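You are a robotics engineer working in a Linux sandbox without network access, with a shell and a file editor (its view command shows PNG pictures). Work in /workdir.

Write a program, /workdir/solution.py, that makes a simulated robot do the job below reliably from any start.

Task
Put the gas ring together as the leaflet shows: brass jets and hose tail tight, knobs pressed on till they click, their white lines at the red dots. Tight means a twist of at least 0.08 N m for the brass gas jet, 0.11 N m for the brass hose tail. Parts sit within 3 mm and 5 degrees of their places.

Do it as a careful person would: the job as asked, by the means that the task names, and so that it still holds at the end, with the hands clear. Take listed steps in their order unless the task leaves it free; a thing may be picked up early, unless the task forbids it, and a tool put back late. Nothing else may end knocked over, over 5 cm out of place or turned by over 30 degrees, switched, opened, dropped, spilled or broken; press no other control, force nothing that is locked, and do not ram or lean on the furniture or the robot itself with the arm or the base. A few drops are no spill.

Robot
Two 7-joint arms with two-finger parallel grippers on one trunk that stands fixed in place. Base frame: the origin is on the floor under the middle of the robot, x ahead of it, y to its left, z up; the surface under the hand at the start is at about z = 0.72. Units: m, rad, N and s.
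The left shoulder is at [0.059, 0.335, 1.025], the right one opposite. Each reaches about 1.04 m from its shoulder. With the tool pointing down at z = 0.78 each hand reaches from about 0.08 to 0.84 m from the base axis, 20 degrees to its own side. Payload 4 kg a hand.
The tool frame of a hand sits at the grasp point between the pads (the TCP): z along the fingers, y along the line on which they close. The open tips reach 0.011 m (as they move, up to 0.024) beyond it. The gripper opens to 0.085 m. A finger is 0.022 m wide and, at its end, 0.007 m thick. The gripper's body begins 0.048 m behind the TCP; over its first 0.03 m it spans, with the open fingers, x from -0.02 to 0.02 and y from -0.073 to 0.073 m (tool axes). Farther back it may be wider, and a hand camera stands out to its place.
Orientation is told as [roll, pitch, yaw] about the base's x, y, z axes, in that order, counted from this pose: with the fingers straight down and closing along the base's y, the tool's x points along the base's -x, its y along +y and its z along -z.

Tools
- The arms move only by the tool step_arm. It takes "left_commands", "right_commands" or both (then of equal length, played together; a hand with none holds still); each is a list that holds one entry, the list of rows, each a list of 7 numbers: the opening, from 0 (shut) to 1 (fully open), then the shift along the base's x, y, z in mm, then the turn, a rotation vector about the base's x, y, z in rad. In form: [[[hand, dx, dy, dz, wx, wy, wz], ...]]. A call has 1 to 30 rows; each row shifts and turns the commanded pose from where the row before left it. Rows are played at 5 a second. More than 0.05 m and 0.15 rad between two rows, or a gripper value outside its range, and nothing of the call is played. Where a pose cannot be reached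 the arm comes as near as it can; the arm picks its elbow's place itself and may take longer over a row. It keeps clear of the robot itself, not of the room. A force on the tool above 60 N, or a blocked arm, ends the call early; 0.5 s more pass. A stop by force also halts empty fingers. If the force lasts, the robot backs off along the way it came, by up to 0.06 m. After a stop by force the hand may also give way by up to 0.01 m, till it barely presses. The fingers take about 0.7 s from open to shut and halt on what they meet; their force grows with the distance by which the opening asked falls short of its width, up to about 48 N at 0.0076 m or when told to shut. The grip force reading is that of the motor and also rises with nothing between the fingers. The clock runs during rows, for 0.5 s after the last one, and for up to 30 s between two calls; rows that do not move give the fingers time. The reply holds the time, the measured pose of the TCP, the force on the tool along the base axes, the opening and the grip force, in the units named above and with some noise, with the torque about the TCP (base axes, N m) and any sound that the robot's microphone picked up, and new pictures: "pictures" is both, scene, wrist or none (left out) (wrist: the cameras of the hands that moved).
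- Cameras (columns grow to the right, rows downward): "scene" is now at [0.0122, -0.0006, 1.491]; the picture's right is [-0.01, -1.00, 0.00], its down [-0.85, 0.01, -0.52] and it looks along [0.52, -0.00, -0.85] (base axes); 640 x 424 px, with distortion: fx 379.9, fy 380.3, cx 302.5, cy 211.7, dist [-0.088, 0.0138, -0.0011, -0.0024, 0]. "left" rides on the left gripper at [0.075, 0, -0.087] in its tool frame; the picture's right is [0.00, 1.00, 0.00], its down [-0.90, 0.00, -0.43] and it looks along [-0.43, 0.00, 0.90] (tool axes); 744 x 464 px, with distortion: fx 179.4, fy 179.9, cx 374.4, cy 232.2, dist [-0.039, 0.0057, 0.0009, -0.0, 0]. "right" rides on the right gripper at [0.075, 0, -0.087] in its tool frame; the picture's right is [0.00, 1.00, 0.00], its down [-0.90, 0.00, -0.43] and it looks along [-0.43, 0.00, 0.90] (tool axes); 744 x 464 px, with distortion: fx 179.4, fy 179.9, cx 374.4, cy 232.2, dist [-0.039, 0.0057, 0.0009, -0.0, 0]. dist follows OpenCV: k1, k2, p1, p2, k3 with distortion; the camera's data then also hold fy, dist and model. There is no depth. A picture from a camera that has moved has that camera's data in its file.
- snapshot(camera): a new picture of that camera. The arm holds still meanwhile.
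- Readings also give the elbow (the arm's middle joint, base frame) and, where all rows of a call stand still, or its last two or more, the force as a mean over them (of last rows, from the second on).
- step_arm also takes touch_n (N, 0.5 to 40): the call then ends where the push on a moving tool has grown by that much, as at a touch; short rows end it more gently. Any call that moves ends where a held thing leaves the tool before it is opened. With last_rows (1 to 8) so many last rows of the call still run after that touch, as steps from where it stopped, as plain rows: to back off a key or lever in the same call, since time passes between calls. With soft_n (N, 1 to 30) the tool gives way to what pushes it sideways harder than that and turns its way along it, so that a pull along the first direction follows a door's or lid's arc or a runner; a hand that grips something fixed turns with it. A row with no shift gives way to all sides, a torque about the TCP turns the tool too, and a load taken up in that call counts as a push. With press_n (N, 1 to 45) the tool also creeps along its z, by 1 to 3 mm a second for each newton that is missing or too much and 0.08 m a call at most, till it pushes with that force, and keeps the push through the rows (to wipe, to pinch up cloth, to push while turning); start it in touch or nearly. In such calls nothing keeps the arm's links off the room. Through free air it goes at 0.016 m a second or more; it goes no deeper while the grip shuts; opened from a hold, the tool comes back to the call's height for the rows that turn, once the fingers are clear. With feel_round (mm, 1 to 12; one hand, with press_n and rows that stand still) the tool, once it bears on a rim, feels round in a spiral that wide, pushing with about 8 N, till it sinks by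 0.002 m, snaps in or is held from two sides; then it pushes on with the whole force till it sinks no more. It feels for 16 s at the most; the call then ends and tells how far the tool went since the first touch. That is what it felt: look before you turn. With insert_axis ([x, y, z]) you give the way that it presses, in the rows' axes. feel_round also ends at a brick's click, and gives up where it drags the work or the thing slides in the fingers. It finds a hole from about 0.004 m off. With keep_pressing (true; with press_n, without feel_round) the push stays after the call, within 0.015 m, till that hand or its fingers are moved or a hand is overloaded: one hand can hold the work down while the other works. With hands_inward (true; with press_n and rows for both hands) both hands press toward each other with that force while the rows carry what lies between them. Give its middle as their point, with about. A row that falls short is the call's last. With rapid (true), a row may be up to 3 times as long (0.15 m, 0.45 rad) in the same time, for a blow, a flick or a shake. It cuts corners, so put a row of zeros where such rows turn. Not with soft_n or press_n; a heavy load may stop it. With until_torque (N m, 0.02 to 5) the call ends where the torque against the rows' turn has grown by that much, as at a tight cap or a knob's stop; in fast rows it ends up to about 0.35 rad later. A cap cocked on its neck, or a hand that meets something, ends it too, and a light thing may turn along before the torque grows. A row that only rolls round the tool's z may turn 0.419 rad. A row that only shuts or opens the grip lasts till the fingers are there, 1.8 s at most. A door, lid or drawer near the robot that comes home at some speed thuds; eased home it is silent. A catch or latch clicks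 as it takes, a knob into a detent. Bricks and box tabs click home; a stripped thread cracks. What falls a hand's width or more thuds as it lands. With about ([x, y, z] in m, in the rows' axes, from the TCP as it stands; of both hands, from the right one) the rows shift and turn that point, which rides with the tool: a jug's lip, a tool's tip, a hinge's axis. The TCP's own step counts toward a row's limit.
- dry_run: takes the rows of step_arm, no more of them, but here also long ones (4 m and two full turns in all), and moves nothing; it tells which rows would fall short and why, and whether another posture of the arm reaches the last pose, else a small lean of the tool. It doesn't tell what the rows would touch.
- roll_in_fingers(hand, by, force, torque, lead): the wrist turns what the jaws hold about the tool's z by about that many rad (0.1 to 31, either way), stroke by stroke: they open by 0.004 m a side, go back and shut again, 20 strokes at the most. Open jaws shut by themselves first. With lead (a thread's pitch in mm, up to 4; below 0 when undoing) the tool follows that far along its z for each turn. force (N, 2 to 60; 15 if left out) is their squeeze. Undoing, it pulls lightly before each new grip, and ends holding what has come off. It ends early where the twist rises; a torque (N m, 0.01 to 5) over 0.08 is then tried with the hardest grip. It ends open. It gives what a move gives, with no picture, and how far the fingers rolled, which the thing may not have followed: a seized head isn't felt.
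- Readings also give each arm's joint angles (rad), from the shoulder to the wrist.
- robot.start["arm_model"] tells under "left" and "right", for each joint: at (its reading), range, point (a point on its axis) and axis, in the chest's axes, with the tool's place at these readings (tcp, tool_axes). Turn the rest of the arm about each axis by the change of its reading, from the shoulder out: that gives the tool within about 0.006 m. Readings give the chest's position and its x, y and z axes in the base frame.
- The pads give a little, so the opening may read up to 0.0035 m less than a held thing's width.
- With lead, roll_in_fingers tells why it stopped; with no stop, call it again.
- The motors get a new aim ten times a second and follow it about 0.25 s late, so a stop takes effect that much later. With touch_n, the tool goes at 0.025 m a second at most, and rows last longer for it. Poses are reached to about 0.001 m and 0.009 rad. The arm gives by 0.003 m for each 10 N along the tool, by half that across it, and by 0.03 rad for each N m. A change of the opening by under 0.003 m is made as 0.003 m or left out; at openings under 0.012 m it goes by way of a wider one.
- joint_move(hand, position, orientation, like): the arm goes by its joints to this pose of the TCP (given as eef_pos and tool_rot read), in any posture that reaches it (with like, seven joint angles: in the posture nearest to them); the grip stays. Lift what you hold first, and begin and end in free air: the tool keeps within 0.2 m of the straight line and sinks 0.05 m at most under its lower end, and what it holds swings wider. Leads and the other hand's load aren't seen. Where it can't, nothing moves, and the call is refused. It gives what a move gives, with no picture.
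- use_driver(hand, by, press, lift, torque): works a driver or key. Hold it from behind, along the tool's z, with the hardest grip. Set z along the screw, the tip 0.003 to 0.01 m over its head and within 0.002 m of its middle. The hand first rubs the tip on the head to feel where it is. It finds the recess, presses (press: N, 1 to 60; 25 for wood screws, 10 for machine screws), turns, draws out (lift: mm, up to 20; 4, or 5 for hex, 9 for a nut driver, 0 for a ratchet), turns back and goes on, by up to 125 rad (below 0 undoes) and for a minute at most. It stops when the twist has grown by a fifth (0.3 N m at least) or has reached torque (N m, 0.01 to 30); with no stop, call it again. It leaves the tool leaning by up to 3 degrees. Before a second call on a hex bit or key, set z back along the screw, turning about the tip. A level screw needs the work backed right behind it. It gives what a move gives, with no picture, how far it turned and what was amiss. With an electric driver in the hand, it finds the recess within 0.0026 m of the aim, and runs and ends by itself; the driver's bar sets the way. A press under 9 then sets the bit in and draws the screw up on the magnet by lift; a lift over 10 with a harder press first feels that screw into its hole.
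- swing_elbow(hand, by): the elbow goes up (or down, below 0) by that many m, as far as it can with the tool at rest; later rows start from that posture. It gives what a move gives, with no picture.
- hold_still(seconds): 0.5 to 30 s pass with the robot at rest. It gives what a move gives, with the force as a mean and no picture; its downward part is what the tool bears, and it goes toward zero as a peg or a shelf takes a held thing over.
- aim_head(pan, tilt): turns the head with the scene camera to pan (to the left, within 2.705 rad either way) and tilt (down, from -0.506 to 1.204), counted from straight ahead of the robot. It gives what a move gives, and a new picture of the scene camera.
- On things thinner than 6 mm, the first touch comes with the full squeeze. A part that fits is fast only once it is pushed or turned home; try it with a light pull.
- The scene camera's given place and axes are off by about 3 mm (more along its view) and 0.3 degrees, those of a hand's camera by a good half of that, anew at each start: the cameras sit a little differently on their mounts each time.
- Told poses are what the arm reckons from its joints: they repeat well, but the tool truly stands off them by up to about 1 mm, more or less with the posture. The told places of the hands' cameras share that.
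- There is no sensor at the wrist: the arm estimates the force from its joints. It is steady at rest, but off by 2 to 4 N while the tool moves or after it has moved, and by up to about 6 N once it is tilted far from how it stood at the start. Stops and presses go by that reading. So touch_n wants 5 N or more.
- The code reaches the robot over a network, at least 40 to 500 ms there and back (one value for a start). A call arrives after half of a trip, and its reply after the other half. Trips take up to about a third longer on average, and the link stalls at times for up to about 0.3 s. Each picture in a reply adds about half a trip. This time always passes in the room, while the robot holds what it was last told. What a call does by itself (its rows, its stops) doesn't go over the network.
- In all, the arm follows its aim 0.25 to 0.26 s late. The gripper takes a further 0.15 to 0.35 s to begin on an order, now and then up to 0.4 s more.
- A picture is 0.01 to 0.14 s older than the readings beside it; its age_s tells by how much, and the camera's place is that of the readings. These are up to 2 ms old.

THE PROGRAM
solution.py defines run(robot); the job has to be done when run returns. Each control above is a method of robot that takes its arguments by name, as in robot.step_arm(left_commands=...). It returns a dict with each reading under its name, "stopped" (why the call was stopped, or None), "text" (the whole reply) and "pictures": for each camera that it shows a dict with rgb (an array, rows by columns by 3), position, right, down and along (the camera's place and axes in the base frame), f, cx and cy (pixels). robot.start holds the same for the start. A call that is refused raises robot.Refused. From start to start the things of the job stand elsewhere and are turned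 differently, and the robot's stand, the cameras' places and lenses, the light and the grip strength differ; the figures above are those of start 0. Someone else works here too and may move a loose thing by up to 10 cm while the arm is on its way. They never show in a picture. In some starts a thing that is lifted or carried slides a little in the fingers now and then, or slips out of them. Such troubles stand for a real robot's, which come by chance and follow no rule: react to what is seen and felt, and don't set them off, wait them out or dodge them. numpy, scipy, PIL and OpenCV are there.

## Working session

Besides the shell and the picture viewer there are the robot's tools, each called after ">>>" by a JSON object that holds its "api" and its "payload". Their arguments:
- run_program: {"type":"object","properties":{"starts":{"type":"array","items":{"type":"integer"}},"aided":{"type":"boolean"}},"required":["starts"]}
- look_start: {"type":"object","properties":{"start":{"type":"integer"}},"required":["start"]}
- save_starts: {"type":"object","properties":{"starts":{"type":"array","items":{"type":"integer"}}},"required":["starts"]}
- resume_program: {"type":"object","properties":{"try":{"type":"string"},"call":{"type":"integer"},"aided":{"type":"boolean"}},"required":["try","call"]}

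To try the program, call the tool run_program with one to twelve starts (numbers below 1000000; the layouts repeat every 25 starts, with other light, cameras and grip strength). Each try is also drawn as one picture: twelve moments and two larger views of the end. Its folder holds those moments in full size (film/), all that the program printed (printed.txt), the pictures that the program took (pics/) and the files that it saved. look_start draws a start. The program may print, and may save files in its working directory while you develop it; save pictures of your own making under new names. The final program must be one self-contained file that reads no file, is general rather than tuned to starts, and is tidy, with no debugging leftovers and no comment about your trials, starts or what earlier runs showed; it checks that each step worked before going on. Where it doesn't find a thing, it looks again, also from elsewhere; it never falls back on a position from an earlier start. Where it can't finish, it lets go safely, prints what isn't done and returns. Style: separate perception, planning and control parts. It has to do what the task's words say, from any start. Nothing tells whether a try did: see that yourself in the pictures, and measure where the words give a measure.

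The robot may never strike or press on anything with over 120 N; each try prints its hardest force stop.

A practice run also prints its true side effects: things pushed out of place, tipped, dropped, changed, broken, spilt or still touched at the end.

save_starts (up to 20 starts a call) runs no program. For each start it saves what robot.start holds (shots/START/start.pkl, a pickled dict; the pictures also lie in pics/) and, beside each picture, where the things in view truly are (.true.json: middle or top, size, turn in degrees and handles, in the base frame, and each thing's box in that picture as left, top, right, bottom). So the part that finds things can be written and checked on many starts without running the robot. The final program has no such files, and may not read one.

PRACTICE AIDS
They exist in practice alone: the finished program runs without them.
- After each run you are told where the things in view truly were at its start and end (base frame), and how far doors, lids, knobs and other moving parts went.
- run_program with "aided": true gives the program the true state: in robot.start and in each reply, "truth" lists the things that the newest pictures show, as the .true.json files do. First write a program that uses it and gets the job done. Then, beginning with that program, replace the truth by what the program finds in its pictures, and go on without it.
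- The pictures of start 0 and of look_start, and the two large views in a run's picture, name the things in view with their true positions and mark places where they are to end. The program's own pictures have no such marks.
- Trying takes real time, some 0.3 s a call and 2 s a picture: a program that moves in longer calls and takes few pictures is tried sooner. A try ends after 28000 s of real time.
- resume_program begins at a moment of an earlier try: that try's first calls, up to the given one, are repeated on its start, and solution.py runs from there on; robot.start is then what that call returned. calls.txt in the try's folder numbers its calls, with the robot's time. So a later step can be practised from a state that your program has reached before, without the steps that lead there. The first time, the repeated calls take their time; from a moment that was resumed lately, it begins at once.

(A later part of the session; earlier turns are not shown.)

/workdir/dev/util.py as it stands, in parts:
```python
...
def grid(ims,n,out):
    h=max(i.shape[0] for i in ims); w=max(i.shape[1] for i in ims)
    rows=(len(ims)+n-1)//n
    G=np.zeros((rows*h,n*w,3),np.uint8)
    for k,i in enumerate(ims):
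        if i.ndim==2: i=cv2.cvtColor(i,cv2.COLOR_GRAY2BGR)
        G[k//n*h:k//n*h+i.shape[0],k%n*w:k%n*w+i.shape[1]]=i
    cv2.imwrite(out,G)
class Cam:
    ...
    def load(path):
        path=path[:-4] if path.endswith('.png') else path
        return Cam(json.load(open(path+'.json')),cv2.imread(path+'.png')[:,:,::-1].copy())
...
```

```bash
cd /workdir && cat dev/util.py && python - <<'E'
import pickle
L=pickle.load(open('runs/012_start2/log.pkl','rb'))
print(len(L['views']))
v=L['views'][33]; print({k:v[k] for k in v if k!='truth'})
for t in v['truth']: print(t)
E
sed -n 1,12p runs/012_start2/calls.txt | cut -c1-200; ls runs/012_start2/pics | grep png | tr '\n' ' '
```

```text
import cv2, numpy as np, json, pickle, glob, os
def crop(path,box,s,out):
    im=cv2.imread(path); x0,y0,x1,y1=box
    c=cv2.resize(im[y0:y1,x0:x1],None,fx=s,fy=s,interpolation=cv2.INTER_CUBIC); cv2.imwrite(out,c)
def grid(ims,n,out):
    h=max(i.shape[0] for i in ims); w=max(i.shape[1] for i in ims)
    rows=(len(ims)+n-1)//n
    G=np.zeros((rows*h,n*w,3),np.uint8)
    for k,i in enumerate(ims):
        if i.ndim==2: i=cv2.cvtColor(i,cv2.COLOR_GRAY2BGR)
        G[k//n*h:k//n*h+i.shape[0],k%n*w:k%n*w+i.shape[1]]=i
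    cv2.imwrite(out,G)
class Cam:
    def __init__(s,d,rgb=None):
        s.p=np.array(d['position'],float); s.R=np.array([d['right'],d['down'],d['along']],float)
        u,_,vt=np.linalg.svd(s.R); s.R=u@vt
        s.K=np.array([[d['f'],0,d['cx']],[0,d.get('fy',d['f']),d['cy']],[0,0,1.]]); s.D=np.array(d.get('dist',[0]*5),float); s.rgb=rgb
    @staticmethod
    def load(path):
        path=path[:-4] if path.endswith('.png') else path
        return Cam(json.load(open(path+'.json')),cv2.imread(path+'.png')[:,:,::-1].copy())
    def proj(s,P):
        P=np.asarray(P,float); q=(P-s.p)@s.R.T; z=np.maximum(q[...,2],1e-6); x=q[...,0]/z; y=q[...,1]/z
        r2=x*x+y*y; k1,k2,p1,p2,k3=s.D; f=1+k1*r2+k2*r2*r2+k3*r2**3
        return np.stack([s.K[0,0]*(x*f+2*p1*x*y+p2*(r2+2*x*x))+s.K[0,2], s.K[1,1]*(y*f+p1*(r2+2*y*y)+2*p2*x*y)+s.K[1,2]],-1)
    def ray(s,uv):
        uv=np.asarray(uv,float); n=cv2.undistortPointsIter(uv.reshape(-1,1,2),s.K,s.D,None,None,(3,40,1e-9)).reshape(-1,2)
        d=np.c_[n,np.ones(len(n))]@s.R; return (d/np.linalg.norm(d,axis=1,keepdims=True)).reshape(uv.shape[:-1]+(3,))
    def hit(s,uv,z):
        d=s.ray(uv); return s.p+d*((z-s.p[2])/d[...,2])[...,None]
def view(c,P,half,px=600,gam=0.75,axis_up=(0,0,1)):
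    """virtual pinhole view centred on P; returns image and projector"""
    P=np.array(P,float); d=P-c.p; D=np.linalg.norm(d); d/=D
    r=np.cross(d,axis_up)
    if np.linalg.norm(r)<0.05: r=np.cross(d,[1,0,0])
    r/=np.linalg.norm(r); dn=np.cross(d,r)
    t=(np.arange(px)-(px-1)/2)*2*half/px
    G=P+t[None,:,None]*r+t[:,None,None]*dn
    uv=c.proj(G).astype(np.float32)
    im=cv2.remap(c.rgb,uv[...,0],uv[...,1],cv2.INTER_CUBIC)[:,:,::-1]
    im=(255*(im/255.)**gam).astype(np.uint8).copy()
    def pr(Q):
        q=np.asarray(Q,float)-c.p; k=D/(q@d)
        return np.stack([q@r*k,q@dn*k],-1)*px/(2*half)+(px-1)/2
    return im,pr
def circ(C,r,ax=(0,0,1),n=72):
    ax=np.array(ax,float); u=np.cross(ax,[1,0,0] if abs(ax[0])<0.8 else [0,1,0]); u/=np.linalg.norm(u); v=np.cross(ax,u)
    a=np.linspace(0,2*np.pi,n); return np.array(C)+r*(np.cos(a)[:,None]*u+np.sin(a)[:,None]*v)
def draw(im,pts,col=(0,255,0),dots=True):
    if dots:
        for p in pts.reshape(-1,2):
            if np.all(np.abs(p)<5000): cv2.circle(im,(int(p[0]*16),int(p[1]*16)),14,col,-1,cv2.LINE_AA,4)
    else: cv2.polylines(im,[np.round(pts*16).astype(np.int32)],False,col,1,cv2.LINE_AA,4)
def tri(cams,uvs):
    A=np.zeros((3,3)); b=np.zeros(3); M=[]
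    for c,uv in zip(cams,uvs):
        d=c.ray(np.array(uv,float)); m=np.eye(3)-np.outer(d,d); A+=m; b+=m@c.p; M.append(m)
    X=np.linalg.solve(A,b); return X,[np.linalg.norm(m@(X-c.p))*1000 for m,c in zip(M,cams)]
80
{'call': 41, 'side': 'left', 'pic': {'position': array([0.8167, 0.0321, 0.9395]), 'right': array([-0.2644, -0.9644,  0.0028]), 'down': array([-0.9576,  0.2628,  0.1181]), 'along': array([-0.1147,  0.0285, -0.993 ]), 'f': 179.4, 'cx': 374.4, 'cy': 232.2, 'fy': 179.9, 'dist': array([-0.039 ,  0.0057,  0.0009, -0.    ,  0.    ]), 'model': 'radial', 'age_s': 0.036}, 'tool': (array([0.7742, 0.044 , 0.8327]), array([[ 0.91287136, -0.26310602,  0.31215556],
       [-0.24831832, -0.96476507, -0.0869849 ],
       [ 0.32404303,  0.00189208, -0.94604045]])), 'opening': 0.0215, 'mount': array([ 0.00012312, -0.00025791, -0.00066747, -0.00037647, -0.00039377,
        0.00041889])}
{'name': 'burner drip ring', 'centre': [0.568, 0.418, 0.737], 'size': [0.1, 0.1, 0.015], 'yaw': -90.0, 'tilt': 0, 'foot_top_z': [0.73, 0.745]}
{'name': 'burner throat', 'centre': [0.791, 0.281, 0.749], 'size': [0.046, 0.046, 0.038], 'yaw': 66.0, 'tilt': 0, 'foot_top_z': [0.73, 0.768]}
{'name': 'large flame crown', 'centre': [0.675, -0.197, 0.736], 'size': [0.06, 0.06, 0.012], 'yaw': -90.0, 'tilt': 0, 'foot_top_z': [0.73, 0.742]}
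{'name': 'large burner cap', 'centre': [0.576, 0.289, 0.737], 'size': [0.058, 0.058, 0.015], 'yaw': -3.0, 'tilt': 0, 'foot_top_z': [0.73, 0.745]}
{'name': 'round pan support', 'centre': [0.748, 0.427, 0.763], 'size': [0.144, 0.144, 0.066], 'yaw': 64.0, 'tilt': 0, 'foot_top_z': [0.73, 0.796]}
{'name': 'burner drip ring', 'centre': [0.552, -0.37, 0.737], 'size': [0.1, 0.1, 0.015], 'yaw': -93.0, 'tilt': 0, 'foot_top_z': [0.73, 0.745]}
{'name': 'burner throat', 'centre': [0.79, -0.193, 0.749], 'size': [0.046, 0.046, 0.038], 'yaw': 0.0, 'tilt': 0, 'foot_top_z': [0.73, 0.768]}
{'name': 'small flame crown', 'centre': [0.675, 0.283, 0.736], 'size': [0.047, 0.047, 0.012], 'yaw': -90.0, 'tilt': 0, 'foot_top_z': [0.73, 0.742]}
{'name': 'small burner cap', 'centre': [0.581, -0.228, 0.737], 'size': [0.045, 0.045, 0.015], 'yaw': -36.0, 'tilt': 0, 'foot_top_z': [0.73, 0.745]}
{'name': 'round pan support', 'centre': [0.723, -0.319, 0.763], 'size': [0.144, 0.144, 0.066], 'yaw': -90.0, 'tilt': 0, 'foot_top_z': [0.73, 0.796]}
{'name': 'brass gas jet', 'centre': [0.516, 0.089, 0.739], 'size': [0.019, 0.019, 0.018], 'yaw': 104.0, 'tilt': 0, 'foot_top_z': [0.73, 0.748]}
{'name': 'gas ring knob', 'centre': [0.52, 0.19, 0.74], 'size': [0.033, 0.033, 0.02], 'yaw': -25.0, 'tilt': 0, 'foot_top_z': [0.73, 0.75]}
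{'name': 'brass gas jet', 'centre': [0.539, -0.112, 0.739], 'size': [0.019, 0.019, 0.018], 'yaw': -84.0, 'tilt': 0, 'foot_top_z': [0.73, 0.748]}
{'name': 'gas ring knob', 'centre': [0.53, -0.159, 0.74], 'size': [0.033, 0.033, 0.02], 'yaw': -109.0, 'tilt': 0, 'foot_top_z': [0.73, 0.75]}
{'name': 'brass hose tail', 'centre': [0.776, 0.043, 0.822], 'size': [0.022, 0.022, 0.036], 'yaw': -131.0, 'tilt': 1, 'foot_top_z': [0.804, 0.84]}
{'name': 'table gas ring', 'centre': [0.693, 0.043, 0.761], 'size': [0.36, 0.204, 0.063], 'yaw': -90.0, 'tilt': 0, 'foot_top_z': [0.73, 0.793]}
1 1.7 s swing_elbow
2 5.1 s step_arm
3 8.3 s step_arm
4 10.6 s step_arm
5 14.4 s step_arm
6 18.2 s step_arm
7 21.6 s step_arm
8 25.4 s step_arm
9 29.1 s step_arm
10 32.5 s step_arm
11 34.7 s step_arm
12 38.5 s step_arm
000_left.png 000_right.png 000_scene.png 004_right.png 005_right.png 007_right.png 008_right.png 010_right.png 011_right.png 014_left.png 016_left.png 017_left.png 019_left.png 020_left.png 022_left.png 023_left.png 025_left.png 026_left.png 027_left.png 029_left.png 030_left.png 031_left.png 033_left.png 034_left.png 037_right.png 038_right.png 040_right.png 041_right.png 042_right.png 044_right.png 045_right.png 046_right.png 048_right.png 051_left.png 057_left.png 068_left.png 069_left.png 122_left.png 128_left.png 134_left.png 136_left.png 170_right.png 175_right.png 182_right.png 183_right.png 201_left.png 207_left.png 212_left.png 213_left.png 214_left.png 220_left.png 225_left.png 226_left.png 227_left.png 233_left.png 238_left.png 239_left.png 240_left.png 246_left.png 251_left.png 252_left.png 253_left.png 258_left.png 264_left.png 265_left.png 266_left.png 271_left.png 276_left.png 277_left.png 279_left.png 284_left.png 289_left.png 290_left.png 291_left.png 297_left.png 302_left.png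 303_left.png 304_left.png 309_left.png 314_left.png 316_left.png 
```

```bash
cd /workdir && python - <<'E'
import cv2,sys
sys.path.insert(0,'dev'); import util
ims=[cv2.imread(f'runs/012_start2/pics/{n}.png')[150:464,222:522] for n in ['057_left','128_left','175_right','207_left','051_left','122_left','170_right','201_left']]
util.grid([cv2.resize(i,None,fx=1.3,fy=1.3) for i in ims],4,'dev/v/a.png')
E
```

```text
(no output)
```

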